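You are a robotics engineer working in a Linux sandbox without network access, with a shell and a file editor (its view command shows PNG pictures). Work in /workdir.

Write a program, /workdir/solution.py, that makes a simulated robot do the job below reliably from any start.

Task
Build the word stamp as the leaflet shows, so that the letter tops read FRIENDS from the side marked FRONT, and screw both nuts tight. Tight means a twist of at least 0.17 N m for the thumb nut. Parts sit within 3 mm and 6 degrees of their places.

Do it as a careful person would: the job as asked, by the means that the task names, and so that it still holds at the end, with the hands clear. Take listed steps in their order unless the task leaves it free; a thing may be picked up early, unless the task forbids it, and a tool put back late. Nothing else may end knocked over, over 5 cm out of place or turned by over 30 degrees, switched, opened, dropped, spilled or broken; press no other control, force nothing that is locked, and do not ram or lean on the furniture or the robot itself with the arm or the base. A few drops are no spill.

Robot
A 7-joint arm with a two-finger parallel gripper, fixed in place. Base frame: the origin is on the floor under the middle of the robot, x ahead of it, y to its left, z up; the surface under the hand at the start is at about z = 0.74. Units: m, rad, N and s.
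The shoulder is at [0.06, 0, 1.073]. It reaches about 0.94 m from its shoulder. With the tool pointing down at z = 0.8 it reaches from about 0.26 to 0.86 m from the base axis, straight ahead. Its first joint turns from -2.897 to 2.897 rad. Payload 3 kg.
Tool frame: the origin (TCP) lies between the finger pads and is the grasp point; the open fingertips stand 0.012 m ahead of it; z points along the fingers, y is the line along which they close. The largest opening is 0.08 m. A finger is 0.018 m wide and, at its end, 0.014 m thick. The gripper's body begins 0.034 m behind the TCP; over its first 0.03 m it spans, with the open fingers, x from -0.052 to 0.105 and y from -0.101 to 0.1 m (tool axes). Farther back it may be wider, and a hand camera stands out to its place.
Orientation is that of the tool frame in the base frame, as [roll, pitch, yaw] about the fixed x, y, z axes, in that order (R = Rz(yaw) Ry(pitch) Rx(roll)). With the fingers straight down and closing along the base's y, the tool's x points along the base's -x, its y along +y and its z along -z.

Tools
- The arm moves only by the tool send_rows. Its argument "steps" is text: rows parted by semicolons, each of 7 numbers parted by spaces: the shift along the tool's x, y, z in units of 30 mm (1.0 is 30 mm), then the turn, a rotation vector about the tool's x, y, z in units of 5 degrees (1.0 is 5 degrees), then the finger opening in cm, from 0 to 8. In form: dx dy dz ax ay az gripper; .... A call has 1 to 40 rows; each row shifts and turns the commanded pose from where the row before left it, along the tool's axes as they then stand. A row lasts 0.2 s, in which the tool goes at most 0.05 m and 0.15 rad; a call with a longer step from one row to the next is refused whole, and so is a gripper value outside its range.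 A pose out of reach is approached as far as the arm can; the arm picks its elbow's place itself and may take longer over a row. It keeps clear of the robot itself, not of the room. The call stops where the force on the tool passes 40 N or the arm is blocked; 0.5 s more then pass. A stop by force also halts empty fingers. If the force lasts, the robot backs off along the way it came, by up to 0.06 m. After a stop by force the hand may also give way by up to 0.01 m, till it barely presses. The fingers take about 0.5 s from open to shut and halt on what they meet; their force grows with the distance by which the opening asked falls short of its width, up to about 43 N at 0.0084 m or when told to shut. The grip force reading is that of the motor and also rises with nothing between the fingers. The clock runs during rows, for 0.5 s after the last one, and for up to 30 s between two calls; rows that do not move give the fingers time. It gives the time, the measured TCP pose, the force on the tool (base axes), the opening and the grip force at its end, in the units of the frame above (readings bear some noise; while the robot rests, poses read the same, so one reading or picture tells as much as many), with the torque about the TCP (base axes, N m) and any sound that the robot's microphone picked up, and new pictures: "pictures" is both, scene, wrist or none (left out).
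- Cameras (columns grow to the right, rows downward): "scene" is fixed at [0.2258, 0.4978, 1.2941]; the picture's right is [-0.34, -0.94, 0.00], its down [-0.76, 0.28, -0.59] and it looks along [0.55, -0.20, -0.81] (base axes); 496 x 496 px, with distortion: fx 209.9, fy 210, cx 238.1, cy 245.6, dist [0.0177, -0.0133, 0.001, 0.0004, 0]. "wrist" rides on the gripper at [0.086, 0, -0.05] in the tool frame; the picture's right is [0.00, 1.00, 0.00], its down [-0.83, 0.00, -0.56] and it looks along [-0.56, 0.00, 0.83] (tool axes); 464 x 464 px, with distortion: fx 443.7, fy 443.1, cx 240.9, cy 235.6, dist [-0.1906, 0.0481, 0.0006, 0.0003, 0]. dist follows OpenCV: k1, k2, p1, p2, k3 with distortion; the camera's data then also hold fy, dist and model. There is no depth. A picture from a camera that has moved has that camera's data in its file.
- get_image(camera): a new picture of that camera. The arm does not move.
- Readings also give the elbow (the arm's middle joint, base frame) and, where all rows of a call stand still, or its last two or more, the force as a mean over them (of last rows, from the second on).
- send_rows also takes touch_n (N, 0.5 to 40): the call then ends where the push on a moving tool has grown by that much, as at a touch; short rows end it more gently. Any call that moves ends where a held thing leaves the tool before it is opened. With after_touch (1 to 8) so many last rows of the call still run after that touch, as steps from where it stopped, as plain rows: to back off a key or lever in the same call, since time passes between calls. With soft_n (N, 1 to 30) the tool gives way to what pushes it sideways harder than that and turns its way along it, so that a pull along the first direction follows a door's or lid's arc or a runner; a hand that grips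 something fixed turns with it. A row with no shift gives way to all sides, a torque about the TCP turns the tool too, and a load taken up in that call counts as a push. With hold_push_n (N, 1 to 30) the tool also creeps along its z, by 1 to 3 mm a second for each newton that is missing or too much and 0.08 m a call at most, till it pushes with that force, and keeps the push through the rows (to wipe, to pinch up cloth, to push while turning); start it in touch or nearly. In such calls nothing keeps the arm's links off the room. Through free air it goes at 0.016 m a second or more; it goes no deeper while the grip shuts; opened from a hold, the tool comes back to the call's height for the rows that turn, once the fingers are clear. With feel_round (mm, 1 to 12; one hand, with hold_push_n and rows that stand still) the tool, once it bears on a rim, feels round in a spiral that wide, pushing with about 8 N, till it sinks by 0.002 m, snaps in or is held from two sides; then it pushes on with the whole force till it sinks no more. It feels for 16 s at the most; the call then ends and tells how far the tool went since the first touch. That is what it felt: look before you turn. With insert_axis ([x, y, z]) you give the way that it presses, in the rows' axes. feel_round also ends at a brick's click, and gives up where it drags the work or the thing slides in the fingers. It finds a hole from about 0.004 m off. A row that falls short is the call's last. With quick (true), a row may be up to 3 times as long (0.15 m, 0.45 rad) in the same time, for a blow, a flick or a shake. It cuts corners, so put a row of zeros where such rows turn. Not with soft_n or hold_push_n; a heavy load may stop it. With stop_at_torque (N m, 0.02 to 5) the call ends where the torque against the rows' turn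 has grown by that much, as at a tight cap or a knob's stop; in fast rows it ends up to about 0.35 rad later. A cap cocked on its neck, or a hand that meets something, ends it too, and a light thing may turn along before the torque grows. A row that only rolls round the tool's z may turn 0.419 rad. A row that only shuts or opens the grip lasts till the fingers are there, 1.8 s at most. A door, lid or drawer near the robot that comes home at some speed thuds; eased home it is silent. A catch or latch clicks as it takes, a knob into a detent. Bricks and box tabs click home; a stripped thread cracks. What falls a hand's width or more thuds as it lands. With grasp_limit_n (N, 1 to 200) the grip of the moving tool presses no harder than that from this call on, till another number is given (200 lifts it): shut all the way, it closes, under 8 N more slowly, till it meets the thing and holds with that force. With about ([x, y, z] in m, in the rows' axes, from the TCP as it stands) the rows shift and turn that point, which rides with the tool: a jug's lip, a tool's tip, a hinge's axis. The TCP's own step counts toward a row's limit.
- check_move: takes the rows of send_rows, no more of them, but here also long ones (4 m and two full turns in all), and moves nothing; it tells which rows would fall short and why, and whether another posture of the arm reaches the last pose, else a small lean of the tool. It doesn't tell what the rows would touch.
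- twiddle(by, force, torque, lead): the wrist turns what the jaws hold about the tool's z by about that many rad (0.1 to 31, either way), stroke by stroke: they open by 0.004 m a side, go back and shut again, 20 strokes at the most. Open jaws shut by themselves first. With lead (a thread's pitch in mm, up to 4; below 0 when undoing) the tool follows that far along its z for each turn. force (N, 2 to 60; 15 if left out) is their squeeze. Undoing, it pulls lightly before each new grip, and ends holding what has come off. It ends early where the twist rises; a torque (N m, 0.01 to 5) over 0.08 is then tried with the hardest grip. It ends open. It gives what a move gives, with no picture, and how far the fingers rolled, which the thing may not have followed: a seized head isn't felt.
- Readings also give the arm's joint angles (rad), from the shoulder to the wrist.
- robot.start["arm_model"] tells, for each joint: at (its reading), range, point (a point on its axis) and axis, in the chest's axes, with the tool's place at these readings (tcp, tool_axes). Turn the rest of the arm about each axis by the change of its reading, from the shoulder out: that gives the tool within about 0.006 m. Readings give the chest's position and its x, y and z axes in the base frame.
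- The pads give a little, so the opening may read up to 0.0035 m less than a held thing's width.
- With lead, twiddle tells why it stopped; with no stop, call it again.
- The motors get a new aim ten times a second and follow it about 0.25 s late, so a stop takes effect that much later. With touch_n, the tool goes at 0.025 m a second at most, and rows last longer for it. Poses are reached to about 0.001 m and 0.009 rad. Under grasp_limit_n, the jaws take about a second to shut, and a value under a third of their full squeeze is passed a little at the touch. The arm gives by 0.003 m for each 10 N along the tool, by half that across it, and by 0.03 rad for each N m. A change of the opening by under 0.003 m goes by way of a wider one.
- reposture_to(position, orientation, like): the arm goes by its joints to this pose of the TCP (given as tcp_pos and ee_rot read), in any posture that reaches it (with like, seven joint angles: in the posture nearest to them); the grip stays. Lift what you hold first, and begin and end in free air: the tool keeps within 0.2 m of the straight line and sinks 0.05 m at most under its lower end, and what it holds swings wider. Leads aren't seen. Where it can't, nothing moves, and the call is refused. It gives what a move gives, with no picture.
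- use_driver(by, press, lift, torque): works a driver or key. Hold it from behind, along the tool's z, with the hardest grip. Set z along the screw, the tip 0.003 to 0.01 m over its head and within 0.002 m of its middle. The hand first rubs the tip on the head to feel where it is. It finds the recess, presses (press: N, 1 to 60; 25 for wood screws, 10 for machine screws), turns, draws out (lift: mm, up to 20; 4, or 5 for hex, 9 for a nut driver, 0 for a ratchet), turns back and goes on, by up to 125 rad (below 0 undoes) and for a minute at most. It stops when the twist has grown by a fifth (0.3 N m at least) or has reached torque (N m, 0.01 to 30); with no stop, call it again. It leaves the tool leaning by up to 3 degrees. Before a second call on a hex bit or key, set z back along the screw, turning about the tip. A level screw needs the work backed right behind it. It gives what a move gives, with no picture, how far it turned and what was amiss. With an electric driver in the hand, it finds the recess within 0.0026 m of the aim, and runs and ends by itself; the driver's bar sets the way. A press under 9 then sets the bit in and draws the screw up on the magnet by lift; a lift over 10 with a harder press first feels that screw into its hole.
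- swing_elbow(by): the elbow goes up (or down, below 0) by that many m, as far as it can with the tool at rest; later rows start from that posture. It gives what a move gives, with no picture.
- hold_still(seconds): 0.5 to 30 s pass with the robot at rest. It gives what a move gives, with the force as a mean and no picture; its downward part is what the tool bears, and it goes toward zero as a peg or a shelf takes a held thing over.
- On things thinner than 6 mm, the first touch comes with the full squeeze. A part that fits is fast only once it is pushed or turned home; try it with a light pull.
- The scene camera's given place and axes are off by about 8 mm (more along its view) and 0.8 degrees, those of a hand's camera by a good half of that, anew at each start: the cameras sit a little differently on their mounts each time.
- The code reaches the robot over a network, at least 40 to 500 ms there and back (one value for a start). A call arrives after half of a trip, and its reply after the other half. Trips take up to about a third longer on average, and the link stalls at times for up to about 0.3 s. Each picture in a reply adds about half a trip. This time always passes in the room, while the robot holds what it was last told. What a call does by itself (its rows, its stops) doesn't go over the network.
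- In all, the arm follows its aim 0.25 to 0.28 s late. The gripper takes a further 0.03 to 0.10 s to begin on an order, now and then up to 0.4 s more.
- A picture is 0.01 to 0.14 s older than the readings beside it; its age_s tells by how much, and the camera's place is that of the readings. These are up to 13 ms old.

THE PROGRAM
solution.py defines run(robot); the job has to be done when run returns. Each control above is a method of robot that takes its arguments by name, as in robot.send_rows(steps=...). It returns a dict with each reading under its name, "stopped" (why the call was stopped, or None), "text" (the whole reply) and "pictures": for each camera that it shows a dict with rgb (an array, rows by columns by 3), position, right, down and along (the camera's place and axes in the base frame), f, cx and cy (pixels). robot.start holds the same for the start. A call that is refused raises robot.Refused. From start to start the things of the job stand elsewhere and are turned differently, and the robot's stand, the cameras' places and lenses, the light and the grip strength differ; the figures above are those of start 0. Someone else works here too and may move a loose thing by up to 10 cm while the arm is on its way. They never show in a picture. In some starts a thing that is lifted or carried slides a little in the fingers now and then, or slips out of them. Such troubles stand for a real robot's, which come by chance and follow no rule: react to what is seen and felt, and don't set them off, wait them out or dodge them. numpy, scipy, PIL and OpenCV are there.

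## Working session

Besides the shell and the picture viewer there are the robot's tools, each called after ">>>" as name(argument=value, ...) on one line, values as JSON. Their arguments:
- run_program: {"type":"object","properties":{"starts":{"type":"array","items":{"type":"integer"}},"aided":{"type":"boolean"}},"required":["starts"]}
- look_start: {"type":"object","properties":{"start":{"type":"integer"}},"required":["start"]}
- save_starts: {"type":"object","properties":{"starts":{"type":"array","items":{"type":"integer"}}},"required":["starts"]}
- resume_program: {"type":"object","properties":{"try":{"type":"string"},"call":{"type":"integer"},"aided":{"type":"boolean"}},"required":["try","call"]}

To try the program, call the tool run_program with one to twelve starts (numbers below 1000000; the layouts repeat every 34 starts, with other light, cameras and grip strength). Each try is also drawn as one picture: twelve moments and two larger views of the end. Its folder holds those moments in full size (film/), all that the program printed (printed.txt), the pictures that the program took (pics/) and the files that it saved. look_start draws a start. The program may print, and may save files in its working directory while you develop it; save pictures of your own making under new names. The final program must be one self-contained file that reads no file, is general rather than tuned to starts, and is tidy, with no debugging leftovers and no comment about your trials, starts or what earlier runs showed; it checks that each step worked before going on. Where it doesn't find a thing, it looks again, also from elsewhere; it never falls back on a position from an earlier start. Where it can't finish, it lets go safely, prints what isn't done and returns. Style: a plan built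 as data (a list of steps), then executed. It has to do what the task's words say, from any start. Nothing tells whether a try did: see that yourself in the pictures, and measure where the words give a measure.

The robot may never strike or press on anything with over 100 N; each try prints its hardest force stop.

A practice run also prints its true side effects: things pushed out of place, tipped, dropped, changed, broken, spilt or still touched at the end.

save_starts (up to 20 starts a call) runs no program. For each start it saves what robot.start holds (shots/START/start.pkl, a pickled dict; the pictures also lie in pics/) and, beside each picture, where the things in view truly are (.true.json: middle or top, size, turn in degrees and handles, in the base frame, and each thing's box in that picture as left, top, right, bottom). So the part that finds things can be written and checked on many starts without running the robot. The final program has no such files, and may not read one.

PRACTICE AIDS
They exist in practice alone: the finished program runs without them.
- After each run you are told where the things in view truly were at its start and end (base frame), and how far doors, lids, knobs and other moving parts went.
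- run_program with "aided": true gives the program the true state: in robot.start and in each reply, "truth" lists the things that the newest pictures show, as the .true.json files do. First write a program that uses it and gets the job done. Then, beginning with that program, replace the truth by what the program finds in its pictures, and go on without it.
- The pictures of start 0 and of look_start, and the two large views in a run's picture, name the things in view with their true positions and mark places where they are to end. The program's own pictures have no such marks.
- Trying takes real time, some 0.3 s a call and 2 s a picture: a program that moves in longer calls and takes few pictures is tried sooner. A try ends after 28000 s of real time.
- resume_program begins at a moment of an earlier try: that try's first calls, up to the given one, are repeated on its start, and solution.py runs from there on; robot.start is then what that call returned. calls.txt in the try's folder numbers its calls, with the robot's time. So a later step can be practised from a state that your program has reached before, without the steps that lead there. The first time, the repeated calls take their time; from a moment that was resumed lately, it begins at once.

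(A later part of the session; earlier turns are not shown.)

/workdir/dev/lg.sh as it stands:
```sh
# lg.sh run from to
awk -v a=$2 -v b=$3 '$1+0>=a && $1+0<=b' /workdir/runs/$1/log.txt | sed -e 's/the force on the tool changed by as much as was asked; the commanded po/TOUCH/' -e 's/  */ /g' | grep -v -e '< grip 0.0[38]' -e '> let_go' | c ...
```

>>> run_program(starts=[103,104,105,106,108,113,114,117,119,129,130,132], aided=true)

```text
start 103: the program ran to its end; ended at 1480 s after 677 calls; force stops 1, the hardest at 40 N; side effects: none; picture: runs/013_start103/film.png
truly, at the start (base frame, m): red letter peg middle [0.16, 0.409, 0.758], turned 165.0 degrees; orange letter peg middle [0.387, 0.793, 0.767], turned -83.0 degrees; yellow letter peg middle [0.492, 0.382, 0.767], turned 67.0 degrees; green letter peg middle [0.237, 0.754, 0.758], turned -23.0 degrees; teal letter peg middle [0.45, 0.585, 0.767], turned -17.0 degrees; blue letter peg middle [0.639, 0.472, 0.767], turned -97.0 degrees; purple letter peg middle [0.426, 0.71, 0.767], turned -166.0 degrees; handle bar middle [0.771, 0.161, 0.765], turned 53.0 degrees; thumb nut middle [0.646, 0.25, 0.756], turned 135.0 degrees; thumb nut middle [0.695, 0.2, 0.756], turned 135.0 degrees; pink letter peg middle [0.304, 0.577, 0.767], turned -45.0 degrees; grey letter peg middle [0.354, 0.626, 0.767], turned -45.0 degrees; black letter peg middle [0.403, 0.676, 0.767], turned -45.0 degrees; letter frame middle [0.532, 0.419, 0.794], turned -45.0 degrees; word stamp board middle [0.557, 0.444, 0.757], turned -45.0 degrees
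truly, at the end (base frame, m): red letter peg middle [0.491, 0.46, 0.778], turned -45.0 degrees; orange letter peg middle [0.505, 0.446, 0.778], turned -45.0 degrees; yellow letter peg middle [0.519, 0.432, 0.778], turned -45.0 degrees; green letter peg middle [0.533, 0.419, 0.778], turned -45.0 degrees; teal letter peg middle [0.547, 0.405, 0.778], turned -45.0 degrees; blue letter peg middle [0.56, 0.391, 0.778], turned -44.0 degrees; purple letter peg middle [0.574, 0.378, 0.778], turned -44.0 degrees; handle bar middle [0.533, 0.418, 0.813], turned 135.0 degrees; thumb nut middle [0.468, 0.484, 0.814], turned -152.0 degrees; thumb nut middle [0.598, 0.354, 0.814], turned 86.0 degrees; letter frame middle [0.533, 0.419, 0.794], turned -45.0 degrees; word stamp board middle [0.557, 0.444, 0.757], turned -45.0 degrees; pink letter peg middle [0.304, 0.577, 0.767], turned -45.0 degrees; grey letter peg middle [0.354, 0.626, 0.767], turned -45.0 degrees; black letter peg middle [0.403, 0.676, 0.767], turned -45.0 degrees; word stamp leaflet middle [0.731, 0.633, 0.873], turned -47.0 degrees
304 set peg R in its socket: the peg R is not where it was seen
923 run the nuts down: the arm stopped on its way
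1480 The stamp reads FRIENDS and both nuts are tight.

start 104: the program ran to its end; ended at 1733 s after 738 calls; force stops 0; side effects: none; picture: runs/013_start104/film.png
truly, at the start (base frame, m): red letter peg middle [0.741, 0.032, 0.767], turned -10.0 degrees; orange letter peg middle [0.704, 0.131, 0.767], turned 77.0 degrees; yellow letter peg middle [0.769, 0.091, 0.767], turned 38.0 degrees; green letter peg middle [0.432, 0.155, 0.758], turned 140.0 degrees; teal letter peg middle [0.692, 0.085, 0.767], turned 161.0 degrees; blue letter peg middle [0.46, -0.181, 0.749], turned 22.0 degrees; purple letter peg middle [0.785, 0.161, 0.767], turned -102.0 degrees; handle bar middle [0.671, -0.432, 0.765], turned 66.0 degrees; thumb nut middle [0.583, -0.28, 0.756], turned 90.0 degrees; thumb nut middle [0.583, -0.35, 0.756], turned 90.0 degrees; letter frame middle [0.623, -0.08, 0.794], turned -90.0 degrees; word stamp board middle [0.658, -0.08, 0.757], turned -90.0 degrees
truly, at the end (base frame, m): red letter peg middle [0.622, -0.021, 0.778], turned -90.0 degrees; orange letter peg middle [0.622, -0.04, 0.778], turned -90.0 degrees; yellow letter peg middle [0.622, -0.06, 0.778], turned -90.0 degrees; green letter peg middle [0.622, -0.079, 0.778], turned -90.0 degrees; teal letter peg middle [0.622, -0.099, 0.778], turned -90.0 degrees; blue letter peg middle [0.622, -0.119, 0.778], turned -90.0 degrees; purple letter peg middle [0.622, -0.138, 0.778], turned -90.0 degrees; handle bar middle [0.622, -0.08, 0.813], turned -90.0 degrees; thumb nut middle [0.622, 0.013, 0.814], turned -47.0 degrees; thumb nut middle [0.622, -0.171, 0.814], turned 148.0 degrees; letter frame middle [0.622, -0.079, 0.794], turned -90.0 degrees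; word stamp board middle [0.657, -0.08, 0.757], turned -90.0 degrees; pink letter peg middle [0.573, 0.193, 0.767], turned -90.0 degrees; grey letter peg middle [0.642, 0.193, 0.767], turned -90.0 degrees; black letter peg middle [0.712, 0.193, 0.767], turned -90.0 degrees; word stamp leaflet middle [0.916, -0.079, 0.873], turned -90.0 degrees
953 put the left nut on its stud: the left nut is not where it was seen
1049 put the right nut on its stud: the right nut is not where it was seen
1732 The stamp reads FRIENDS and both nuts are tight.

start 105: the program ran to its end; ended at 1895 s after 870 calls; force stops 0; side effects: none; picture: runs/013_start105/film.png
truly, at the start (base frame, m): red letter peg middle [0.274, 0.416, 0.758], turned -75.0 degrees; orange letter peg middle [0.592, 0.223, 0.758], turned 92.0 degrees; yellow letter peg middle [0.642, 0.293, 0.767], turned -68.0 degrees; green letter peg middle [0.433, 0.774, 0.758], turned 159.0 degrees; teal letter peg middle [0.52, 0.392, 0.767], turned 104.0 degrees; blue letter peg middle [0.39, 0.613, 0.767], turned -150.0 degrees; purple letter peg middle [0.475, 0.345, 0.758], turned -50.0 degrees; handle bar middle [0.848, 0.128, 0.765], turned 39.0 degrees; thumb nut middle [0.754, 0.238, 0.756], turned 11.0 degrees; thumb nut middle [0.827, 0.183, 0.756], turned -95.0 degrees
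truly, at the end (base frame, m): red letter peg middle [0.598, 0.425, 0.778], turned -45.0 degrees; orange letter peg middle [0.611, 0.411, 0.778], turned -45.0 degrees; yellow letter peg middle [0.625, 0.397, 0.778], turned -45.0 degrees; green letter peg middle [0.639, 0.384, 0.778], turned -45.0 degrees; teal letter peg middle [0.652, 0.37, 0.778], turned -45.0 degrees; blue letter peg middle [0.666, 0.356, 0.778], turned -45.0 degrees; purple letter peg middle [0.68, 0.342, 0.778], turned -45.0 degrees; handle bar middle [0.639, 0.383, 0.813], turned 135.0 degrees; thumb nut middle [0.574, 0.449, 0.814], turned 74.0 degrees; thumb nut middle [0.704, 0.318, 0.814], turned 124.0 degrees; letter frame middle [0.639, 0.384, 0.794], turned -45.0 degrees; word stamp board middle [0.663, 0.409, 0.757], turned -45.0 degrees; pink letter peg middle [0.41, 0.542, 0.767], turned -45.0 degrees; grey letter peg middle [0.46, 0.591, 0.767], turned -45.0 degrees; black letter peg middle [0.509, 0.641, 0.767], turned -45.0 degrees
412 set peg I in its socket: the peg I slipped out of the fingers
680 set peg E in its socket: the peg E slipped out of the fingers
766 set peg E in its socket: the peg E slipped out of the fingers
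1894 The stamp reads FRIENDS and both nuts are tight.

start 106: the program ran to its end; ended at 1764 s after 736 calls; force stops 0; side effects: none; picture: runs/013_start106/film.png
truly, at the start (base frame, m): red letter peg middle [0.44, -0.287, 0.758], turned 26.0 degrees; orange letter peg middle [0.526, -0.232, 0.767], turned -176.0 degrees; yellow letter peg middle [0.631, 0.207, 0.758], turned -6.0 degrees; green letter peg middle [0.427, 0.001, 0.758], turned 170.0 degrees; teal letter peg middle [0.757, -0.129, 0.767], turned 4.0 degrees; blue letter peg middle [0.478, -0.124, 0.758], turned 39.0 degrees; purple letter peg middle [0.678, -0.05, 0.767], turned -32.0 degrees; handle bar middle [0.732, -0.415, 0.765], turned -86.0 degrees; pink letter peg middle [0.573, 0.043, 0.767], turned -90.0 degrees; grey letter peg middle [0.643, 0.043, 0.767], turned -90.0 degrees; black letter peg middle [0.713, 0.043, 0.767], turned -90.0 degrees; letter frame middle [0.623, -0.23, 0.794], turned -90.0 degrees
truly, at the end (base frame, m): red letter peg middle [0.623, -0.171, 0.778], turned -90.0 degrees; orange letter peg middle [0.623, -0.191, 0.778], turned -90.0 degrees; yellow letter peg middle [0.623, -0.21, 0.778], turned -90.0 degrees; green letter peg middle [0.623, -0.23, 0.778], turned -91.0 degrees; teal letter peg middle [0.623, -0.249, 0.778], turned -91.0 degrees; blue letter peg middle [0.623, -0.269, 0.778], turned -90.0 degrees; purple letter peg middle [0.623, -0.289, 0.778], turned -90.0 degrees; handle bar middle [0.623, -0.23, 0.813], turned 90.0 degrees; thumb nut middle [0.624, -0.138, 0.814], turned -18.0 degrees; thumb nut middle [0.623, -0.322, 0.814], turned 10.0 degrees; letter frame middle [0.623, -0.23, 0.794],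 turned -90.0 degrees; word stamp board middle [0.658, -0.23, 0.757], turned -90.0 degrees; pink letter peg middle [0.573, 0.043, 0.767], turned -90.0 degrees; grey letter peg middle [0.643, 0.043, 0.767], turned -90.0 degrees; black letter peg middle [0.713, 0.043, 0.767], turned -90.0 degrees; word stamp leaflet middle [0.915, -0.255, 0.873], turned -94.0 degrees
1763 The stamp reads FRIENDS and both nuts are tight.

start 108: the program ran to its end; ended at 1290 s after 613 calls; force stops 0; side effects: none; picture: runs/013_start108/film.png
truly, at the start (base frame, m): red letter peg middle [0.648, 0.482, 0.767], turned -165.0 degrees; orange letter peg middle [0.314, 0.505, 0.767], turned 125.0 degrees; yellow letter peg middle [0.46, 0.417, 0.767], turned -102.0 degrees; green letter peg middle [0.57, 0.462, 0.767], turned 56.0 degrees; teal letter peg middle [0.568, 0.551, 0.767], turned -90.0 degrees; blue letter peg middle [0.549, 0.603, 0.767], turned -94.0 degrees; purple letter peg middle [0.344, 0.746, 0.758], turned 134.0 degrees; handle bar middle [0.839, 0.252, 0.765], turned 166.0 degrees; thumb nut middle [0.685, 0.227, 0.756], turned 131.0 degrees; thumb nut middle [0.738, 0.197, 0.756], turned -123.0 degrees
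truly, at the end (base frame, m): red letter peg middle [0.526, 0.425, 0.778], turned -45.0 degrees; orange letter peg middle [0.54, 0.411, 0.778], turned -45.0 degrees; yellow letter peg middle [0.553, 0.397, 0.778], turned -45.0 degrees; green letter peg middle [0.567, 0.384, 0.778], turned -45.0 degrees; teal letter peg middle [0.581, 0.37, 0.778], turned -45.0 degrees; blue letter peg middle [0.595, 0.356, 0.778], turned -45.0 degrees; purple letter peg middle [0.609, 0.342, 0.778], turned -45.0 degrees; handle bar middle [0.568, 0.384, 0.813], turned -45.0 degrees; thumb nut middle [0.502, 0.449, 0.814], turned -162.0 degrees; thumb nut middle [0.633, 0.319, 0.814], turned -19.0 degrees; letter frame middle [0.567, 0.384, 0.794], turned -45.0 degrees; word stamp board middle [0.593, 0.409, 0.757], turned -45.0 degrees; pink letter peg middle [0.34, 0.542, 0.767], turned -44.0 degrees; grey letter peg middle [0.389, 0.591, 0.767], turned -45.0 degrees; word stamp leaflet middle [0.77, 0.587, 0.873], turned -44.0 degrees; black letter peg middle [0.438, 0.641, 0.767], turned -45.0 degrees
1290 The stamp reads FRIENDS and both nuts are tight.

start 113: the program ran to its end; ended at 1826 s after 780 calls; force stops 0; side effects: none; picture: runs/013_start113/film.png
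truly, at the start (base frame, m): red letter peg middle [0.687, 0.377, 0.767], turned 82.0 degrees; orange letter peg middle [0.68, 0.173, 0.767], turned -176.0 degrees; yellow letter peg middle [0.526, 0.23, 0.758], turned -118.0 degrees; green letter peg middle [0.389, 0.335, 0.751], turned 117.0 degrees; teal letter peg middle [0.717, 0.42, 0.767], turned -76.0 degrees; blue letter peg middle [0.756, 0.361, 0.767], turned -21.0 degrees; purple letter peg middle [0.604, 0.262, 0.767], turned 21.0 degrees; handle bar middle [0.882, 0.023, 0.765], turned 55.0 degrees; thumb nut middle [0.787, 0.108, 0.756], turned 135.0 degrees; thumb nut middle [0.834, 0.076, 0.756], turned -154.0 degrees; pink letter peg middle [0.445, 0.436, 0.767], turned -45.0 degrees; grey letter peg middle [0.495, 0.485, 0.767], turned -45.0 degrees
truly, at the end (base frame, m): red letter peg middle [0.632, 0.319, 0.778], turned -45.0 degrees; orange letter peg middle [0.646, 0.305, 0.778], turned -45.0 degrees; yellow letter peg middle [0.66, 0.291, 0.778], turned -44.0 degrees; green letter peg middle [0.674, 0.277, 0.778], turned -44.0 degrees; teal letter peg middle [0.688, 0.264, 0.778], turned -44.0 degrees; blue letter peg middle [0.702, 0.25, 0.778], turned -45.0 degrees; purple letter peg middle [0.716, 0.236, 0.778], turned -45.0 degrees; handle bar middle [0.674, 0.278, 0.813], turned -45.0 degrees; thumb nut middle [0.609, 0.342, 0.814], turned -50.0 degrees; thumb nut middle [0.739, 0.213, 0.814], turned -174.0 degrees; letter frame middle [0.674, 0.277, 0.794], turned -45.0 degrees; word stamp board middle [0.698, 0.303, 0.757], turned -45.0 degrees; pink letter peg middle [0.445, 0.436, 0.767], turned -45.0 degrees; grey letter peg middle [0.495, 0.485, 0.767], turned -45.0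 degrees; word stamp leaflet middle [0.895, 0.465, 0.873], turned -45.0 degrees; black letter peg middle [0.544, 0.535, 0.767], turned -45.0 degrees
422 set peg E in its socket: the peg E is not where it was seen
456 set peg E in its socket: the peg E is not where it was seen
491 set peg E in its socket: the peg E is not where it was seen
1046 put the left nut on its stud: the left nut is not where it was seen
1826 The stamp reads FRIENDS and both nuts are tight.

start 114: the program ran to its end; ended at 1840 s after 811 calls; force stops 1, the hardest at 40 N; side effects: none; picture: runs/013_start114/film.png
truly, at the start (base frame, m): red letter peg middle [0.734, 0.081, 0.767], turned 173.0 degrees; orange letter peg middle [0.446, -0.094, 0.749], turned 174.0 degrees; yellow letter peg middle [0.564, 0.286, 0.767], turned 49.0 degrees; green letter peg middle [0.52, 0.079, 0.767], turned -147.0 degrees; teal letter peg middle [0.641, 0.362, 0.758], turned -132.0 degrees; blue letter peg middle [0.573, -0.116, 0.767], turned -89.0 degrees; purple letter peg middle [0.773, 0.212, 0.767], turned -16.0 degrees; handle bar middle [0.737, -0.293, 0.765], turned 82.0 degrees; thumb nut middle [0.583, -0.28, 0.756], turned 90.0 degrees; thumb nut middle [0.575, -0.34, 0.756], turned 165.0 degrees; pink letter peg middle [0.573, 0.193, 0.767], turned -90.0 degrees; grey letter peg middle [0.643, 0.193, 0.767], turned -90.0 degrees
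truly, at the end (base frame, m): red letter peg middle [0.622, -0.021, 0.778], turned -90.0 degrees; orange letter peg middle [0.622, -0.041, 0.778], turned -90.0 degrees; yellow letter peg middle [0.622, -0.06, 0.778], turned -91.0 degrees; green letter peg middle [0.622, -0.08, 0.778], turned -90.0 degrees; teal letter peg middle [0.621, -0.099, 0.778], turned -91.0 degrees; blue letter peg middle [0.621, -0.118, 0.778], turned -90.0 degrees; purple letter peg middle [0.621, -0.138, 0.778], turned -90.0 degrees; handle bar middle [0.622, -0.079, 0.813], turned -90.0 degrees; thumb nut middle [0.622, 0.013, 0.814], turned -49.0 degrees; thumb nut middle [0.621, -0.171, 0.814], turned -132.0 degrees; letter frame middle [0.622, -0.079, 0.794], turned -90.0 degrees; word stamp board middle [0.657, -0.079, 0.757], turned -90.0 degrees; pink letter peg middle [0.573, 0.194, 0.767], turned -90.0 degrees; grey letter peg middle [0.643, 0.194, 0.767], turned -90.0 degrees; black letter peg middle [0.713, 0.193, 0.767], turned -90.0 degrees; word stamp leaflet middle [0.93, -0.083, 0.873], turned -91.0 degrees
1288 run the nuts down: the arm stopped on its way
1840 The stamp reads FRIENDS and both nuts are tight.

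start 117: the program ran to its end; ended at 1644 s after 736 calls; force stops 1, the hardest at 40 N; side effects: none; picture: runs/013_start117/film.png
truly, at the start (base frame, m): red letter peg middle [0.718, -0.164, 0.767], turned -65.0 degrees; orange letter peg middle [0.407, -0.041, 0.758], turned 169.0 degrees; yellow letter peg middle [0.765, -0.277, 0.767], turned -109.0 degrees; green letter peg middle [0.712, -0.049, 0.767], turned -99.0 degrees; teal letter peg middle [0.465, -0.024, 0.752], turned 70.0 degrees; blue letter peg middle [0.778, 0.011, 0.767], turned 13.0 degrees; purple letter peg middle [0.547, -0.168, 0.767], turned 97.0 degrees; handle bar middle [0.489, -0.42, 0.762], turned -63.0 degrees; thumb nut middle [0.583, -0.43, 0.756], turned 90.0 degrees; thumb nut middle [0.583, -0.5, 0.756], turned 90.0 degrees; letter frame middle [0.623, -0.23, 0.794], turned -90.0 degrees; word stamp board middle [0.658, -0.23, 0.757], turned -90.0 degrees; pink letter peg middle [0.573, 0.043, 0.767], turned -90.0 degrees
truly, at the end (base frame, m): red letter peg middle [0.622, -0.171, 0.778], turned -90.0 degrees; orange letter peg middle [0.623, -0.191, 0.778], turned -91.0 degrees; yellow letter peg middle [0.623, -0.21, 0.778], turned -90.0 degrees; green letter peg middle [0.623, -0.23, 0.778], turned -89.0 degrees; teal letter peg middle [0.623, -0.25, 0.778], turned -90.0 degrees; blue letter peg middle [0.623, -0.269, 0.778], turned -89.0 degrees; purple letter peg middle [0.623, -0.289, 0.778], turned -89.0 degrees; handle bar middle [0.623, -0.229, 0.813], turned -90.0 degrees; thumb nut middle [0.623, -0.138, 0.814], turned -4.0 degrees; thumb nut middle [0.623, -0.322, 0.814], turned -173.0 degrees; letter frame middle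 [0.623, -0.23, 0.794], turned -90.0 degrees; word stamp board middle [0.658, -0.23, 0.757], turned -90.0 degrees; pink letter peg middle [0.573, 0.043, 0.767], turned -90.0 degrees; grey letter peg middle [0.643, 0.043, 0.767], turned -90.0 degrees; word stamp leaflet middle [0.912, -0.199, 0.873], turned -87.0 degrees; black letter peg middle [0.713, 0.043, 0.767], turned -90.0 degrees
1029 run the nuts down: the arm stopped on its way
1644 The stamp reads FRIENDS and both nuts are tight.

start 119: the program ran to its end; ended at 1442 s after 728 calls; force stops 0; side effects: none; picture: runs/013_start119/film.png
truly, at the start (base frame, m): red letter peg middle [0.534, -0.145, 0.767], turned -6.0 degrees; orange letter peg middle [0.762, -0.007, 0.767], turned -58.0 degrees; yellow letter peg middle [0.501, 0.268, 0.752], turned -63.0 degrees; green letter peg middle [0.706, 0.245, 0.752], turned 15.0 degrees; teal letter peg middle [0.43, -0.033, 0.758], turned 168.0 degrees; blue letter peg middle [0.461, -0.163, 0.758], turned -9.0 degrees; purple letter peg middle [0.543, -0.092, 0.767], turned 130.0 degrees; handle bar middle [0.711, -0.449, 0.765], turned 79.0 degrees; pink letter peg middle [0.573, 0.093, 0.767], turned -90.0 degrees; grey letter peg middle [0.643, 0.093, 0.767], turned -90.0 degrees
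truly, at the end (base frame, m): red letter peg middle [0.624, -0.121, 0.778], turned -91.0 degrees; orange letter peg middle [0.623, -0.141, 0.778], turned -91.0 degrees; yellow letter peg middle [0.623, -0.16, 0.778], turned -91.0 degrees; green letter peg middle [0.623, -0.18, 0.778], turned -90.0 degrees; teal letter peg middle [0.623, -0.199, 0.778], turned -90.0 degrees; blue letter peg middle [0.623, -0.218, 0.778], turned -90.0 degrees; purple letter peg middle [0.623, -0.238, 0.778], turned -90.0 degrees; handle bar middle [0.623, -0.18, 0.813], turned -90.0 degrees; thumb nut middle [0.624, -0.088, 0.814], turned -173.0 degrees; thumb nut middle [0.623, -0.272, 0.814], turned 29.0 degrees; letter frame middle [0.623, -0.18, 0.794], turned -90.0 degrees; word stamp board middle [0.658, -0.18, 0.757], turned -90.0 degrees; pink letter peg middle [0.573, 0.093, 0.767], turned -90.0 degrees; grey letter peg middle [0.643, 0.093, 0.767], turned -90.0 degrees; word stamp leaflet middle [0.91, -0.148, 0.873], turned -89.0 degrees; black letter peg middle [0.713, 0.093, 0.767], turned -90.0 degrees
1442 The stamp reads FRIENDS and both nuts are tight.

start 129: the program ran to its end; ended at 1654 s after 745 calls; force stops 0; side effects: none; picture: runs/013_start129/film.png
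truly, at the start (base frame, m): red letter peg middle [0.448, 0.383, 0.767], turned 147.0 degrees; orange letter peg middle [0.279, 0.624, 0.749], turned 77.0 degrees; yellow letter peg middle [0.395, 0.75, 0.758], turned -103.0 degrees; green letter peg middle [0.673, 0.45, 0.767], turned 57.0 degrees; teal letter peg middle [0.622, 0.449, 0.767], turned -152.0 degrees; blue letter peg middle [0.585, 0.532, 0.767], turned 50.0 degrees; purple letter peg middle [0.247, 0.357, 0.758], turned -1.0 degrees; handle bar middle [0.818, 0.062, 0.765], turned 72.0 degrees; thumb nut middle [0.716, 0.179, 0.756], turned 135.0 degrees; thumb nut middle [0.766, 0.129, 0.756], turned 135.0 degrees
truly, at the end (base frame, m): red letter peg middle [0.562, 0.389, 0.778], turned -45.0 degrees; orange letter peg middle [0.575, 0.375, 0.778], turned -45.0 degrees; yellow letter peg middle [0.589, 0.361, 0.778], turned -45.0 degrees; green letter peg middle [0.603, 0.348, 0.778], turned -45.0 degrees; teal letter peg middle [0.617, 0.334, 0.778], turned -45.0 degrees; blue letter peg middle [0.63, 0.32, 0.778], turned -45.0 degrees; purple letter peg middle [0.644, 0.306, 0.778], turned -45.0 degrees; handle bar middle [0.603, 0.348, 0.813], turned -45.0 degrees; thumb nut middle [0.538, 0.413, 0.814], turned 11.0 degrees; thumb nut middle [0.668, 0.283, 0.814], turned 60.0 degrees; letter frame middle [0.603, 0.348, 0.794], turned -45.0 degrees; word stamp board middle [0.628, 0.373, 0.757], turned -45.0 degrees; pink letter peg middle [0.375, 0.506, 0.767], turned -45.0 degrees; grey letter peg middle [0.424, 0.555, 0.767], turned -45.0 degrees; word stamp leaflet middle [0.797, 0.588, 0.873], turned -46.0 degrees
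1654 The stamp reads FRIENDS and both nuts are tight.

start 130: the program ran to its end; ended at 1547 s after 782 calls; force stops 1, the hardest at 40 N; side effects: none; picture: runs/013_start130/film.png
truly, at the start (base frame, m): red letter peg middle [0.734, 0.168, 0.767], turned -106.0 degrees; orange letter peg middle [0.519, 0.626, 0.767], turned 12.0 degrees; yellow letter peg middle [0.421, 0.629, 0.758], turned 117.0 degrees; green letter peg middle [0.614, 0.602, 0.767], turned 81.0 degrees; teal letter peg middle [0.545, 0.267, 0.758], turned 9.0 degrees; blue letter peg middle [0.444, 0.339, 0.758], turned -23.0 degrees; purple letter peg middle [0.494, 0.222, 0.758], turned -52.0 degrees; handle bar middle [0.608, 0.199, 0.762], turned 25.0 degrees; thumb nut middle [0.822, 0.144, 0.756], turned 135.0 degrees; thumb nut middle [0.897, 0.095, 0.756], turned -133.0 degrees; pink letter peg middle [0.481, 0.471, 0.767], turned -45.0 degrees
truly, at the end (base frame, m): red letter peg middle [0.668, 0.354, 0.778], turned -45.0 degrees; orange letter peg middle [0.681, 0.341, 0.778], turned -45.0 degrees; yellow letter peg middle [0.694, 0.327, 0.778], turned -44.0 degrees; green letter peg middle [0.708, 0.313, 0.778], turned -45.0 degrees; teal letter peg middle [0.722, 0.299, 0.778], turned -45.0 degrees; blue letter peg middle [0.736, 0.286, 0.778], turned -44.0 degrees; purple letter peg middle [0.75, 0.272, 0.778], turned -44.0 degrees; handle bar middle [0.707, 0.315, 0.822], turned -45.0 degrees; thumb nut middle [0.644, 0.379, 0.812], turned -111.0 degrees; thumb nut middle [0.765, 0.267, 0.833], turned -150.0 degrees; letter frame middle [0.709, 0.313, 0.794], turned -45.0 degrees; word stamp board middle [0.734, 0.338, 0.757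], turned -45.0 degrees; pink letter peg middle [0.481, 0.471, 0.767], turned -45.0 degrees; grey letter peg middle [0.53, 0.52, 0.767], turned -45.0 degrees; black letter peg middle [0.58, 0.57, 0.767], turned -45.0 degrees; word stamp leaflet middle [0.907, 0.532, 0.873], turned -44.0 degrees
312 set peg I in its socket: the peg I slipped out of the fingers
855 put the right nut on its stud: the right nut slipped out of the fingers
921 put the right nut on its stud: the right nut slipped out of the fingers
1416 draw the left nut snug: the left nut does not come tight on the bar
1514 tighten the right nut: something was in the hand's way
1518 tighten the right nut: something was in the hand's way
1522 tighten the right nut: something was in the hand's way
1525 tighten the right nut: something was in the hand's way
1530 tighten the right nut: something was in the hand's way
1534 tighten the right nut: something was in the hand's way
1538 tighten the right nut: something was in the hand's way
1541 tighten the right nut: something was in the hand's way
1547 Not done: tighten the right nut; tighten the left nut; try the right nut again

start 132: the program ran to its end; ended at 1406 s after 693 calls; force stops 0; side effects: none; picture: runs/013_start132/film.png
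truly, at the start (base frame, m): red letter peg middle [0.586, 0.538, 0.767], turned 81.0 degrees; orange letter peg middle [0.277, 0.633, 0.758], turned -179.0 degrees; yellow letter peg middle [0.776, 0.379, 0.767], turned 73.0 degrees; green letter peg middle [0.537, 0.375, 0.767], turned 36.0 degrees; teal letter peg middle [0.383, 0.701, 0.758], turned 127.0 degrees; blue letter peg middle [0.595, 0.259, 0.758], turned 162.0 degrees; purple letter peg middle [0.365, 0.549, 0.767], turned -164.0 degrees; handle bar middle [0.865, 0.269, 0.765], turned 175.0 degrees; thumb nut middle [0.752, 0.214, 0.756], turned 135.0 degrees; thumb nut middle [0.783, 0.169, 0.756], turned -131.0 degrees
truly, at the end (base frame, m): red letter peg middle [0.597, 0.425, 0.778], turned -45.0 degrees; orange letter peg middle [0.611, 0.412, 0.778], turned -45.0 degrees; yellow letter peg middle [0.625, 0.398, 0.778], turned -45.0 degrees; green letter peg middle [0.638, 0.384, 0.778], turned -45.0 degrees; teal letter peg middle [0.652, 0.37, 0.778], turned -45.0 degrees; blue letter peg middle [0.666, 0.356, 0.778], turned -44.0 degrees; purple letter peg middle [0.679, 0.343, 0.778], turned -45.0 degrees; handle bar middle [0.639, 0.384, 0.813], turned 135.0 degrees; thumb nut middle [0.574, 0.449, 0.814], turned 147.0 degrees; thumb nut middle [0.704, 0.319, 0.814], turned 155.0 degrees; letter frame middle [0.639, 0.384, 0.794], turned -45.0 degrees; word stamp board middle [0.663, 0.409, 0.757], turned -45.0 degrees; grey letter peg middle [0.459, 0.591, 0.767], turned -45.0 degrees; pink letter peg middle [0.391, 0.552, 0.77], turned -30.0 degrees; word stamp leaflet middle [0.858, 0.571, 0.873], turned -47.0 degrees; black letter peg middle [0.509, 0.641, 0.767], turned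 -45.0 degrees
1406 The stamp reads FRIENDS and both nuts are tight.
```

```bash
cd /workdir; for s in 103 114 117; do echo == $s; grep -n -B14 -A6 "arm stopped on its way')" runs/013_start$s/log.txt | sed -e 's/  */ /g' | cut -c1-220 | head -40; done
```

```text
== 103
== 114
== 117
```

```bash
cd /workdir; for s in 103 104 105 106 108 113 114 117 119 129 130 132; do echo == $s; grep -E "< (wrench|twist_felt)" runs/013_start$s/log.txt | sed -e 's/  */ /g' | awk '/wrench/{printf "%s(%s,%s,%s) ", $1,$4,$5,$7=="True"?"T":"f"; for(i=1;i<=NF;i++) if($i ~ /^M/) printf "%s; ",$i} /twist_felt/{printf " FELT %s %s %s %s\n",$5,$6,$7,$8}' ; done
```

```text
== 103
1220.8(90,0.1000,f) M-0.02; 1236.7(90,0.1000,f) M-0.04; 1249.6(90,0.1000,f) M-0.05; 1264.9(90,0.1000,f) M-0.04; 1279.7(90,0.1000,f) M-0.02; 1291.2(90,0.1000,T) M-0.07;  FELT -0.0050 [0.0, 0.0, 0.0]
1329.0(90,0.2500,f) M0.0; 1344.6(90,0.2500,f) M0.02; 1356.5(90,0.2500,f) M0.04; 1368.2(90,0.2500,f) M0.23; 1379.4(90,0.2500,T) M-0.07;  FELT -0.0010 [0.0, 0.05, 0.02]
1413.2(90,0.2500,T) M0.1;  FELT 0.1570 [0.19, 0.25, 0.21]
1452.3(90,0.2500,T) M-0.1;  FELT -0.0120 [0.02, -0.09, -0.02]
== 104
1419.4(90,0.1000,f) M-0.02; 1432.4(90,0.1000,f) M-0.01; 1449.6(90,0.1000,f) M0.02; 1467.0(90,0.1000,f) M0.02; 1482.7(90,0.1000,f) M-0.03; 1498.4(90,0.1000,T) M-0.02;  FELT -0.0120 [0.01, 0.02, 0.0]
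1546.2(90,0.2500,f) M-0.04; 1562.7(90,0.2500,f) M-0.02; 1576.5(90,0.2500,f) M0.08; 1592.0(90,0.2500,f) M0.12; 1608.2(90,0.2500,T) M-0.13;  FELT -0.0100 [-0.05, -0.03, 0.01]
1655.4(90,0.2500,T) M0.11;  FELT 0.1090 [0.03, 0.09, 0.11]
1700.4(90,0.2500,T) M-0.09;  FELT -0.0200 [-0.04, 0.0, 0.01]
== 105
1608.0(90,0.1000,f) M0.0; 1623.6(90,0.1000,f) M0.0; 1638.1(90,0.1000,f) M-0.03; 1652.6(90,0.1000,f) M-0.01; 1664.5(90,0.1000,f) M0.0; 1678.8(90,0.1000,T) M-0.04;  FELT -0.0200 [-0.01, 0.04, 0.0]
1722.0(90,0.2500,f) M-0.04; 1737.6(90,0.2500,f) M0.04; 1751.3(90,0.2500,f) M-0.01; 1767.4(90,0.2500,f) M0.09; 1780.8(90,0.2500,f) M0.11; 1791.5(90,0.2500,T) M-0.06;  FELT -0.0160 [-0.01, -0.07, 0.02]
1831.2(90,0.2500,T) M0.03;  FELT 0.1040 [0.1, 0.01, 0.24]
1866.6(90,0.2500,T) M0.1;  FELT -0.0480 [-0.04, 0.03, -0.06]
== 106
1449.7(90,0.1000,f) M-0.02; 1467.3(90,0.1000,f) M-0.04; 1485.0(90,0.1000,f) M0.01; 1501.5(90,0.1000,f) M-0.03; 1519.5(90,0.1000,f) M-0.05; 1536.2(90,0.1000,T) M-0.04;  FELT -0.0160 [-0.04, -0.03, 0.04]
1585.3(90,0.2500,f) M0.01; 1598.3(90,0.2500,f) M-0.05; 1615.9(90,0.2500,f) M0.05; 1634.1(90,0.2500,f) M0.1; 1648.3(90,0.2500,T) M-0.03;  FELT -0.0280 [-0.09, -0.06, 0.08]
1688.3(90,0.2500,T) M0.11;  FELT 0.2190 [0.29, 0.27, 0.09]
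1729.9(90,0.2500,T) M0.11;  FELT 0.1190 [0.15, 0.14, 0.1]
== 108
1059.9(90,0.1000,f) M0.0; 1070.4(90,0.1000,f) M0.0; 1081.0(90,0.1000,f) M-0.01; 1093.9(90,0.1000,f) M-0.02; 1108.5(90,0.1000,f) M0.0; 1118.0(90,0.1000,T) M-0.01;  FELT -0.0050 [-0.01, 0.01, 0.05]
1152.7(90,0.2500,f) M0.01; 1164.3(90,0.2500,f) M0.05; 1175.1(90,0.2500,f) M0.08; 1188.0(90,0.2500,f) M0.14; 1198.9(90,0.2500,T) M-0.05;  FELT -0.0100 [-0.04, -0.08, -0.04]
1230.2(90,0.2500,T) M-0.03;  FELT 0.0600 [0.19, 0.11, 0.05]
1264.0(90,0.2500,T) M-0.13;  FELT -0.0090 [0.02, -0.04, -0.01]
== 113
1562.3(90,0.1000,f) M0.0; 1579.8(90,0.1000,T) M-0.04;  FELT -0.0150 [-0.03, -0.02, 0.01]
1624.0(90,0.2500,f) M-0.02; 1641.8(90,0.2500,f) M0.04; 1655.9(90,0.2500,f) M0.01; 1669.0(90,0.2500,f) M0.13; 1686.5(90,0.2500,T) M-0.11;  FELT -0.0080 [0.02, 0.02, -0.04]
1735.0(90,0.2500,f) M0.13; 1750.9(90,0.2500,T) M0.04;  FELT 0.1650 [0.21, 0.05, 0.17]
1792.5(90,0.2500,T) M-0.08;  FELT -0.0250 [-0.01, 0.01, 0.03]
== 114
1530.9(90,0.1000,f) M0.01; 1548.2(90,0.1000,f) M-0.02; 1565.4(90,0.1000,f) M0.01; 1582.6(90,0.1000,f) M0.02; 1600.4(90,0.1000,f) M-0.01; 1615.2(90,0.1000,T) M-0.04;  FELT -0.0110 [-0.01, 0.01, -0.01]
1657.3(90,0.2500,f) M-0.05; 1673.4(90,0.2500,f) M-0.02; 1686.0(90,0.2500,f) M-0.01; 1698.8(90,0.2500,f) M0.22; 1713.1(90,0.2500,T) M-0.05;  FELT -0.0270 [0.01, -0.08, 0.03]
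1759.4(90,0.2500,T) M0.15;  FELT 0.0330 [0.01, 0.11, -0.07]
1807.8(90,0.2500,T) M0.09;  FELT 0.0710 [0.17, 0.09, 0.11]
== 117
1349.5(90,0.1000,f) M-0.05; 1366.3(90,0.1000,f) M-0.03; 1383.3(90,0.1000,f) M-0.03; 1396.7(90,0.1000,f) M-0.04; 1412.7(90,0.1000,f) M-0.01; 1428.1(90,0.1000,T) M-0.08;  FELT -0.0160 [-0.03, -0.05, 0.03]
1468.3(90,0.2500,f) M-0.01; 1479.8(90,0.2500,f) M-0.01; 1496.7(90,0.2500,f) M0.03; 1509.0(90,0.2500,f) M0.05; 1525.0(90,0.2500,T) M-0.11;  FELT -0.0340 [-0.01, 0.03, 0.02]
1567.7(90,0.2500,T) M-0.07;  FELT -0.0190 [0.04, 0.07, -0.04]
1612.3(90,0.2500,T) M-0.13;  FELT -0.0270 [0.01, -0.06, 0.01]
== 119
1188.6(90,0.1000,f) M0.0; 1199.2(90,0.1000,f) M-0.01; 1210.6(90,0.1000,f) M-0.02; 1225.5(90,0.1000,f) M-0.01; 1236.1(90,0.1000,f) M0.02; 1248.8(90,0.1000,T) M-0.05;  FELT -0.0140 [0.01, -0.03, 0.0]
1288.6(90,0.2500,f) M0.0; 1301.0(90,0.2500,f) M-0.05; 1313.4(90,0.2500,f) M0.1; 1328.2(90,0.2500,f) M0.16; 1339.3(90,0.2500,T) M-0.12;  FELT -0.0070 [0.02, -0.04, -0.06]
1376.1(90,0.2500,T) M0.09;  FELT 0.0980 [0.15, 0.17, 0.08]
1414.9(90,0.2500,T) M-0.1;  FELT -0.0230 [0.06, -0.05, -0.05]
== 129
1428.6(90,0.1000,f) M0.01; 1444.2(90,0.1000,T) M-0.04;  FELT -0.0070 [0.01, 0.02, 0.04]
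1482.7(90,0.2500,f) M-0.01; 1499.2(90,0.2500,f) M0.02; 1512.3(90,0.2500,f) M0.08; 1529.8(90,0.2500,f) M0.24; 1541.0(90,0.2500,T) M-0.03;  FELT -0.0310 [-0.01, 0.02, 0.01]
1582.0(90,0.2500,T) M0.0;  FELT 0.0210 [0.0, 0.02, -0.01]
1623.4(90,0.2500,T) M-0.07;  FELT -0.0320 [-0.06, -0.03, -0.04]
== 130
1282.7(90,0.1000,f) M-0.01; 1293.2(90,0.1000,f) M-0.03; 1308.0(90,0.1000,f) M-0.02; 1322.8(90,0.1000,f) M-0.03; 1336.0(90,0.1000,f) M-0.02; 1346.3(90,0.1000,f) M-0.02; 1358.6(90,0.1000,f) M-0.02; 1373.3(90,0.1000,f) M0.01; 1387.9(90,0.1000,f) M-0.05; 1402.7(90,0.1000,f) M0.01; 1427.2(90,0.1000,f) M-0.03; 1442.2(90,0.1000,f) M0.01; 1457.6(90,0.1000,f) M-0.02; 1470.1(90,0.1000,f) M0.0; 1484.7(90,0.1000,T) M0.02;  FELT -0.0020 [0.01, 0.01, 0.04]
== 132
1149.9(90,0.1000,f) M-0.08; 1165.2(90,0.1000,f) M-0.02; 1180.5(90,0.1000,f) M0.0; 1195.0(90,0.1000,f) M-0.02; 1205.7(90,0.1000,f) M0.02; 1217.6(90,0.1000,T) M-0.01;  FELT 0.0030 [0.0, 0.03, 0.02]
1254.6(90,0.2500,f) M-0.01; 1265.3(90,0.2500,f) M-0.01; 1280.9(90,0.2500,f) M0.05; 1296.1(90,0.2500,f) M0.21; 1311.3(90,0.2500,T) M0.01;  FELT -0.0350 [0.04, -0.05, -0.02]
1343.7(90,0.2500,T) M0.06;  FELT 0.1040 [0.14, 0.09, 0.14]
1377.8(90,0.2500,T) M0.18;  FELT 0.0920 [0.1, 0.06, 0.05]
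```

View /workdir/runs/013_start130/film.png

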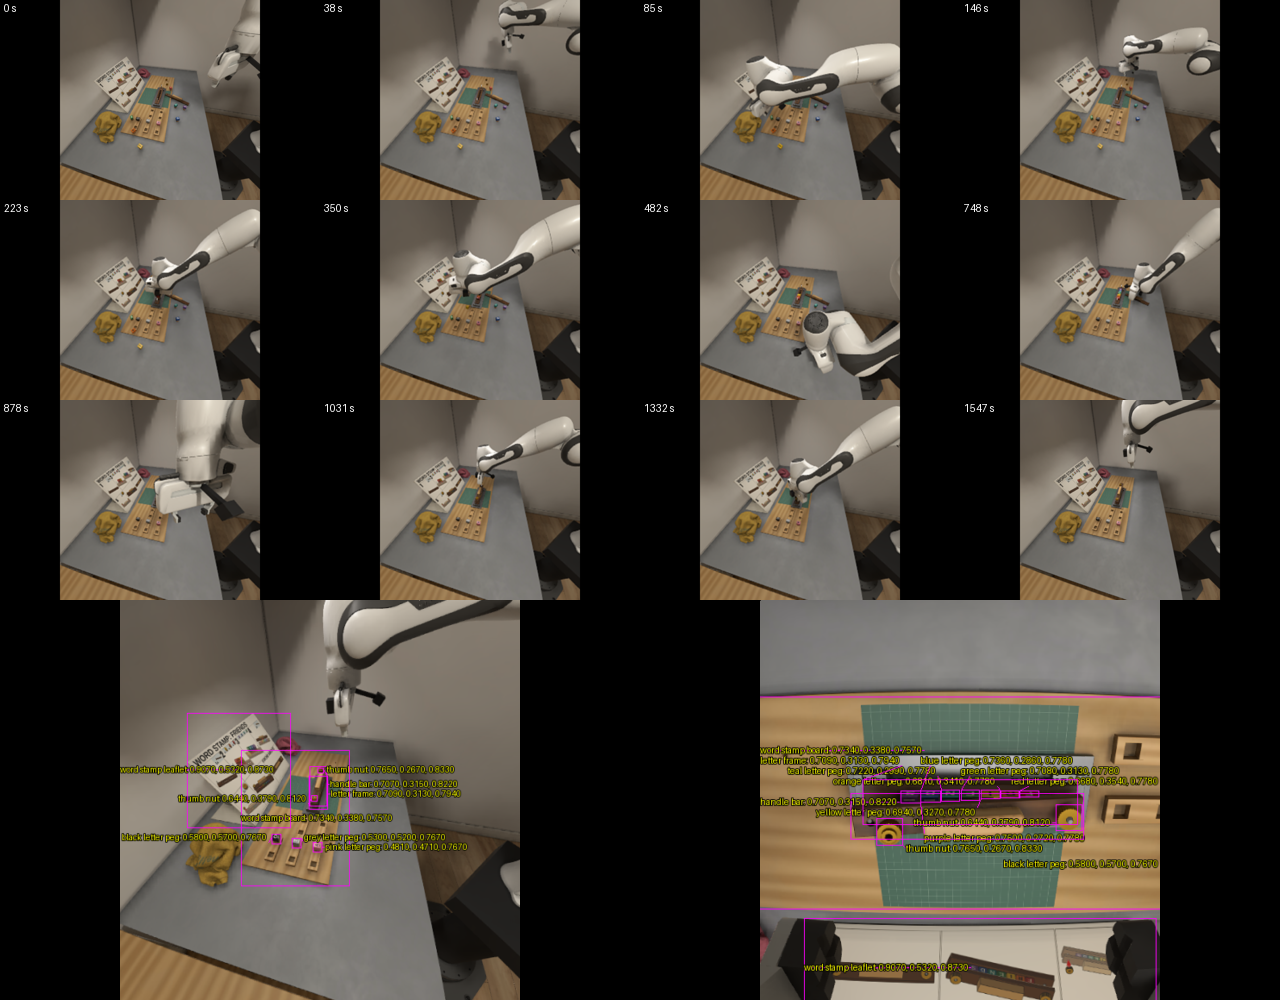

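```bash
cd /workdir; sh dev/lg.sh 013_start130 900 1290 190 | grep -v -E "< (grip|settle|fit_board)" | head -120
```

```text
 902.6 < shows right nut [287.8 -19.2 -14.8 h-34.6 t0.0] 0.8028 = True agree0.94 readNone c[287.8, -19.2, -22.3] T<287.1 -19.0 -23.0 y-90 t0> 
 902.6 < follow v127 right nut = [287.8 -19.2 -14.8 h-34.6 t0.0] c[287.8, -19.2, -22.3] T<287.1 -19.0 -23.0 y-90 t0> 
 913.0 look v128 held c[287.6, -19.0, -22.3] T<286.4 -19.8 -23.0 y-90 t0> [287.6 -18.9 -14.8 h-35.0 t0.4]
 914.7 < nudge (0 0 0.0200) 0.0050 = None at[286.4 -21.5 9.4 h55.1 t165.3] F[0.1, 0.6, -0.6] gap20.8 
 916.1 > put_down 
 916.1 < spot_for right nut = [40.0 -250.0 -24.0 h150.0 t0.0] 
 920.8 STOP swing the held thing left the tool; the commanded pose is now the measured one at[173.3 -103.0 64.7 h-35.4 t165.0] F[0.1, 0.3, 1.6] gap0.1
 920.8 ! put_down Trouble('the right nut slipped out of the fingers')
 920.8 PRINT put the right nut on its stud: the right nut slipped out of the fingers
 920.8 > find 
 920.8 > survey 
 943.7 < survey = (v129 v130 v131 v132) 
 952.3 < shows right nut [235.5 -19.8 -30.0 h0.1 t178.2] 0.7136 = True agree0.83 readNone c[235.4, -20.0, -22.5] T<235.5 -19.8 -23.0 y154 t180> 
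 952.3 < recognise (v135 v136) right nut [237.0 -21.0 -7.0 h0.0 t0.0] = ([235.4 -20.0 -30.0 h0.1 t180.0] 0.7136) c[235.4, -20.0, -22.5] T<235.5 -19.8 -23.0 y154 t180> 
 952.3 < choose_hold right nut True = Hold(c18.5 w22 o36 fits0 rest180 [-0.3 1.0 -17.0 h105.0 t5.0]) 
 952.3 > pick_up right nut Hold(c18.5 w22 o36 fits0 rest180 [-0.3 1.0 -17.0 h105.0 t5.0]) 
 961.6 < shows right nut [235.5 -20.5 -29.7 h0.8 t180.0] 0.4900 = True agree0.84 readNone c[235.5, -20.5, -22.2] T<235.5 -19.8 -23.0 y154 t180> 
 961.6 < follow v137 right nut = [235.5 -20.5 -29.7 h0.8 t180.0] c[235.5, -20.5, -22.2] T<235.5 -19.8 -23.0 y154 t180> 
 968.8 look v138 held c[235.9, -20.5, -22.1] T<235.5 -19.8 -22.0 y154 t180> [235.9 -20.5 -29.6 h1.1 t179.9]
 970.5 < nudge (0 0 0.0200) 0.0050 = None at[235.7 -21.0 7.4 h-103.9 t175.0] F[0.4, 0.4, -0.5] gap20.4 
 971.9 > put_down 
 971.9 < spot_for right nut = [40.0 -250.0 -39.0 h-60.0 t180.0] 
 988.4 STOP send stopped in row 11: TOUCH at[39.4 -250.0 -21.6 h-165.3 t175.0] F[-0.3, 0.0, -0.4] gap19.8
 988.4 < nudge (0 0 -0.0165) 0.0015 touch_n=2 = stopped in row 11: TOUCH at[39.4 -250.0 -21.6 h-165.3 t175.0] F[-0.3, 0.0, -0.4] gap19.8 
 1001.7 < shows right nut [39.5 -249.6 -28.7 h-46.8 t1.9] 0.7426 = True agree0.67 readNone c[39.4, -249.4, -36.2] T<39.0 -249.0 -32.0 y80 t180> 
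 1001.7 < recognise (v139 v140) right nut [40.0 -250.0 -39.0 h-60.0 t180.0] = ([39.4 -249.4 -28.7 h-46.8 t0.0] 0.7426) c[39.4, -249.4, -36.2] T<39.0 -249.0 -32.0 y80 t180> 
 1001.7 < choose_hold right nut True = Hold(c1.9 w22 o36 fits1 rest0 [0.0 0.0 3.0 h-15.0 t180.0]) 
 1001.7 > pick_up right nut Hold(c1.9 w22 o36 fits1 rest0 [0.0 0.0 3.0 h-15.0 t180.0]) 
 1011.0 < shows right nut [39.7 -250.2 -28.4 h-47.0 t0.0] 0.6806 = True agree0.64 readNone c[39.7, -250.2, -35.9] T<39.0 -249.0 -32.0 y80 t180> 
 1011.0 < follow v141 right nut = [39.7 -250.2 -28.4 h-47.0 t0.0] c[39.7, -250.2, -35.9] T<39.0 -249.0 -32.0 y80 t180> 
 1021.6 look v142 held c[39.8, -250.3, -35.9] T<39.0 -249.0 -31.0 y81 t180> [39.8 -250.2 -28.4 h-47.1 t0.1]
 1023.3 < nudge (0 0 0.0200) 0.0050 = None at[40.0 -249.6 -5.0 h-62.0 t179.9] F[0.3, -0.1, -0.3] gap21.0 
 1024.9 > insert 
 1028.5 look v143 held c[92.2, -0.1, 92.9] T<91.2 1.3 97.0 y53 t180> [92.2 -0.1 100.4 h-74.7 t0.2]
 1036.9 look v144 held c[92.7, 0.4, 60.7] T<92.2 1.7 65.0 y53 t180> [92.6 0.4 68.2 h-75.0 t0.2]
 1043.3 STOP send stopped in row 9: TOUCHs at[92.7 0.9 59.0 h-90.0 t179.8] F[0.1, 0.0, -0.1] gap21.0
 1043.3 < nudge (0 0 -0.0200) 0.0020 touch_n=3 = stopped in row 9: TOUCHs at[92.7 0.9 59.0 h-90.0 t179.8] F[0.1, 0.0, -0.1] gap21.0 
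 1049.3 STOP send stopped in row 10: it sank and bears again, or is held from two sides; the commanded pose at[91.3 -1.6 47.0 h-90.0 t179.4] F[0.1, -0.1, 0.6] gap19.8
 1049.3 < feel 0.0040 = None at[91.3 -1.6 47.0 h-90.0 t179.4] F[0.1, -0.1, 0.6] gap19.8 
 1050.1 look v145 held c[91.4, -2.4, 35.7] T<90.7 0.1 41.0 y69 t171> [91.4 -2.5 43.2 h-75.0 t0.6]
 1053.0 > inspect right nut 
 1056.8 < shows right nut [91.6 -0.3 38.7 h-75.0 t0.5] 0.8621 = True agree0.59 readNone c[91.6, -0.3, 31.2] T<91.1 0.6 35.0 y69 t180> 
 1056.8 < inspect = -0.0103 
 1056.8 < carry_out = True 
 1056.8 > carry_out run the nuts down 
 1120.8 < twiddle 2.4500 = None at[-91.2 -1.3 46.3 h-72.4 t179.7] F[0.2, 0.7, 0.6] gap31.9 None t 40 N fingers rolled: 15.394 strokes: 7 
 1120.8 > leave_nut left nut 2.4500 
 1123.6 > inspect left nut 
 1127.2 < shows left nut [-91.7 -0.9 47.1 h135.0 t0.6] 0.9559 = True agree0.88 readNone c[-91.8, -0.8, 39.6] T<-92.5 -0.1 39.0 y-50 t0> 
 1127.2 < inspect = 0.0005 
 1191.3 < twiddle 2.4500 = None at[91.3 -0.9 48.0 h-72.6 t179.7] F[-0.7, 0.4, 0.5] gap31.8 None t 40 N fingers rolled: 15.394 strokes: 7 
 1191.3 > leave_nut right nut 2.4500 
 1194.3 > inspect right nut 
 1198.2 < shows right nut [91.3 -0.5 38.5 h-75.0 t0.7] 0.8305 = True agree0.46 readNone c[91.3, -0.4, 31.0] T<91.0 0.7 35.0 y-95 t180> 
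 1198.2 < inspect = -0.0080 
 1264.3 < twiddle 2.4500 = None at[-90.9 -1.6 46.6 h-72.8 t179.7] F[-0.2, -0.1, -0.1] gap34.4 None t 40 N fingers rolled: 15.394 strokes: 7 
 1264.3 > leave_nut left nut 2.4500 
 1267.2 > inspect left nut 
 1271.1 < shows left nut [-91.4 -0.7 44.1 h135.0 t0.4] 0.9333 = True agree0.88 readNone c[-91.4, -0.6, 36.6] T<-91.7 -1.1 37.0 y147 t0> 
 1271.1 < inspect = -0.0005 
 1271.1 < carry_out = True 
 1271.1 > carry_out draw the left nut snug 
 1282.7 < wrench 90 0.1000 = False at[-92.0 -0.4 44.8 h-135.0 t179.9] F[0.6, 0.2, 1.0] gap19.8 M-0.01 ff25.8 
```

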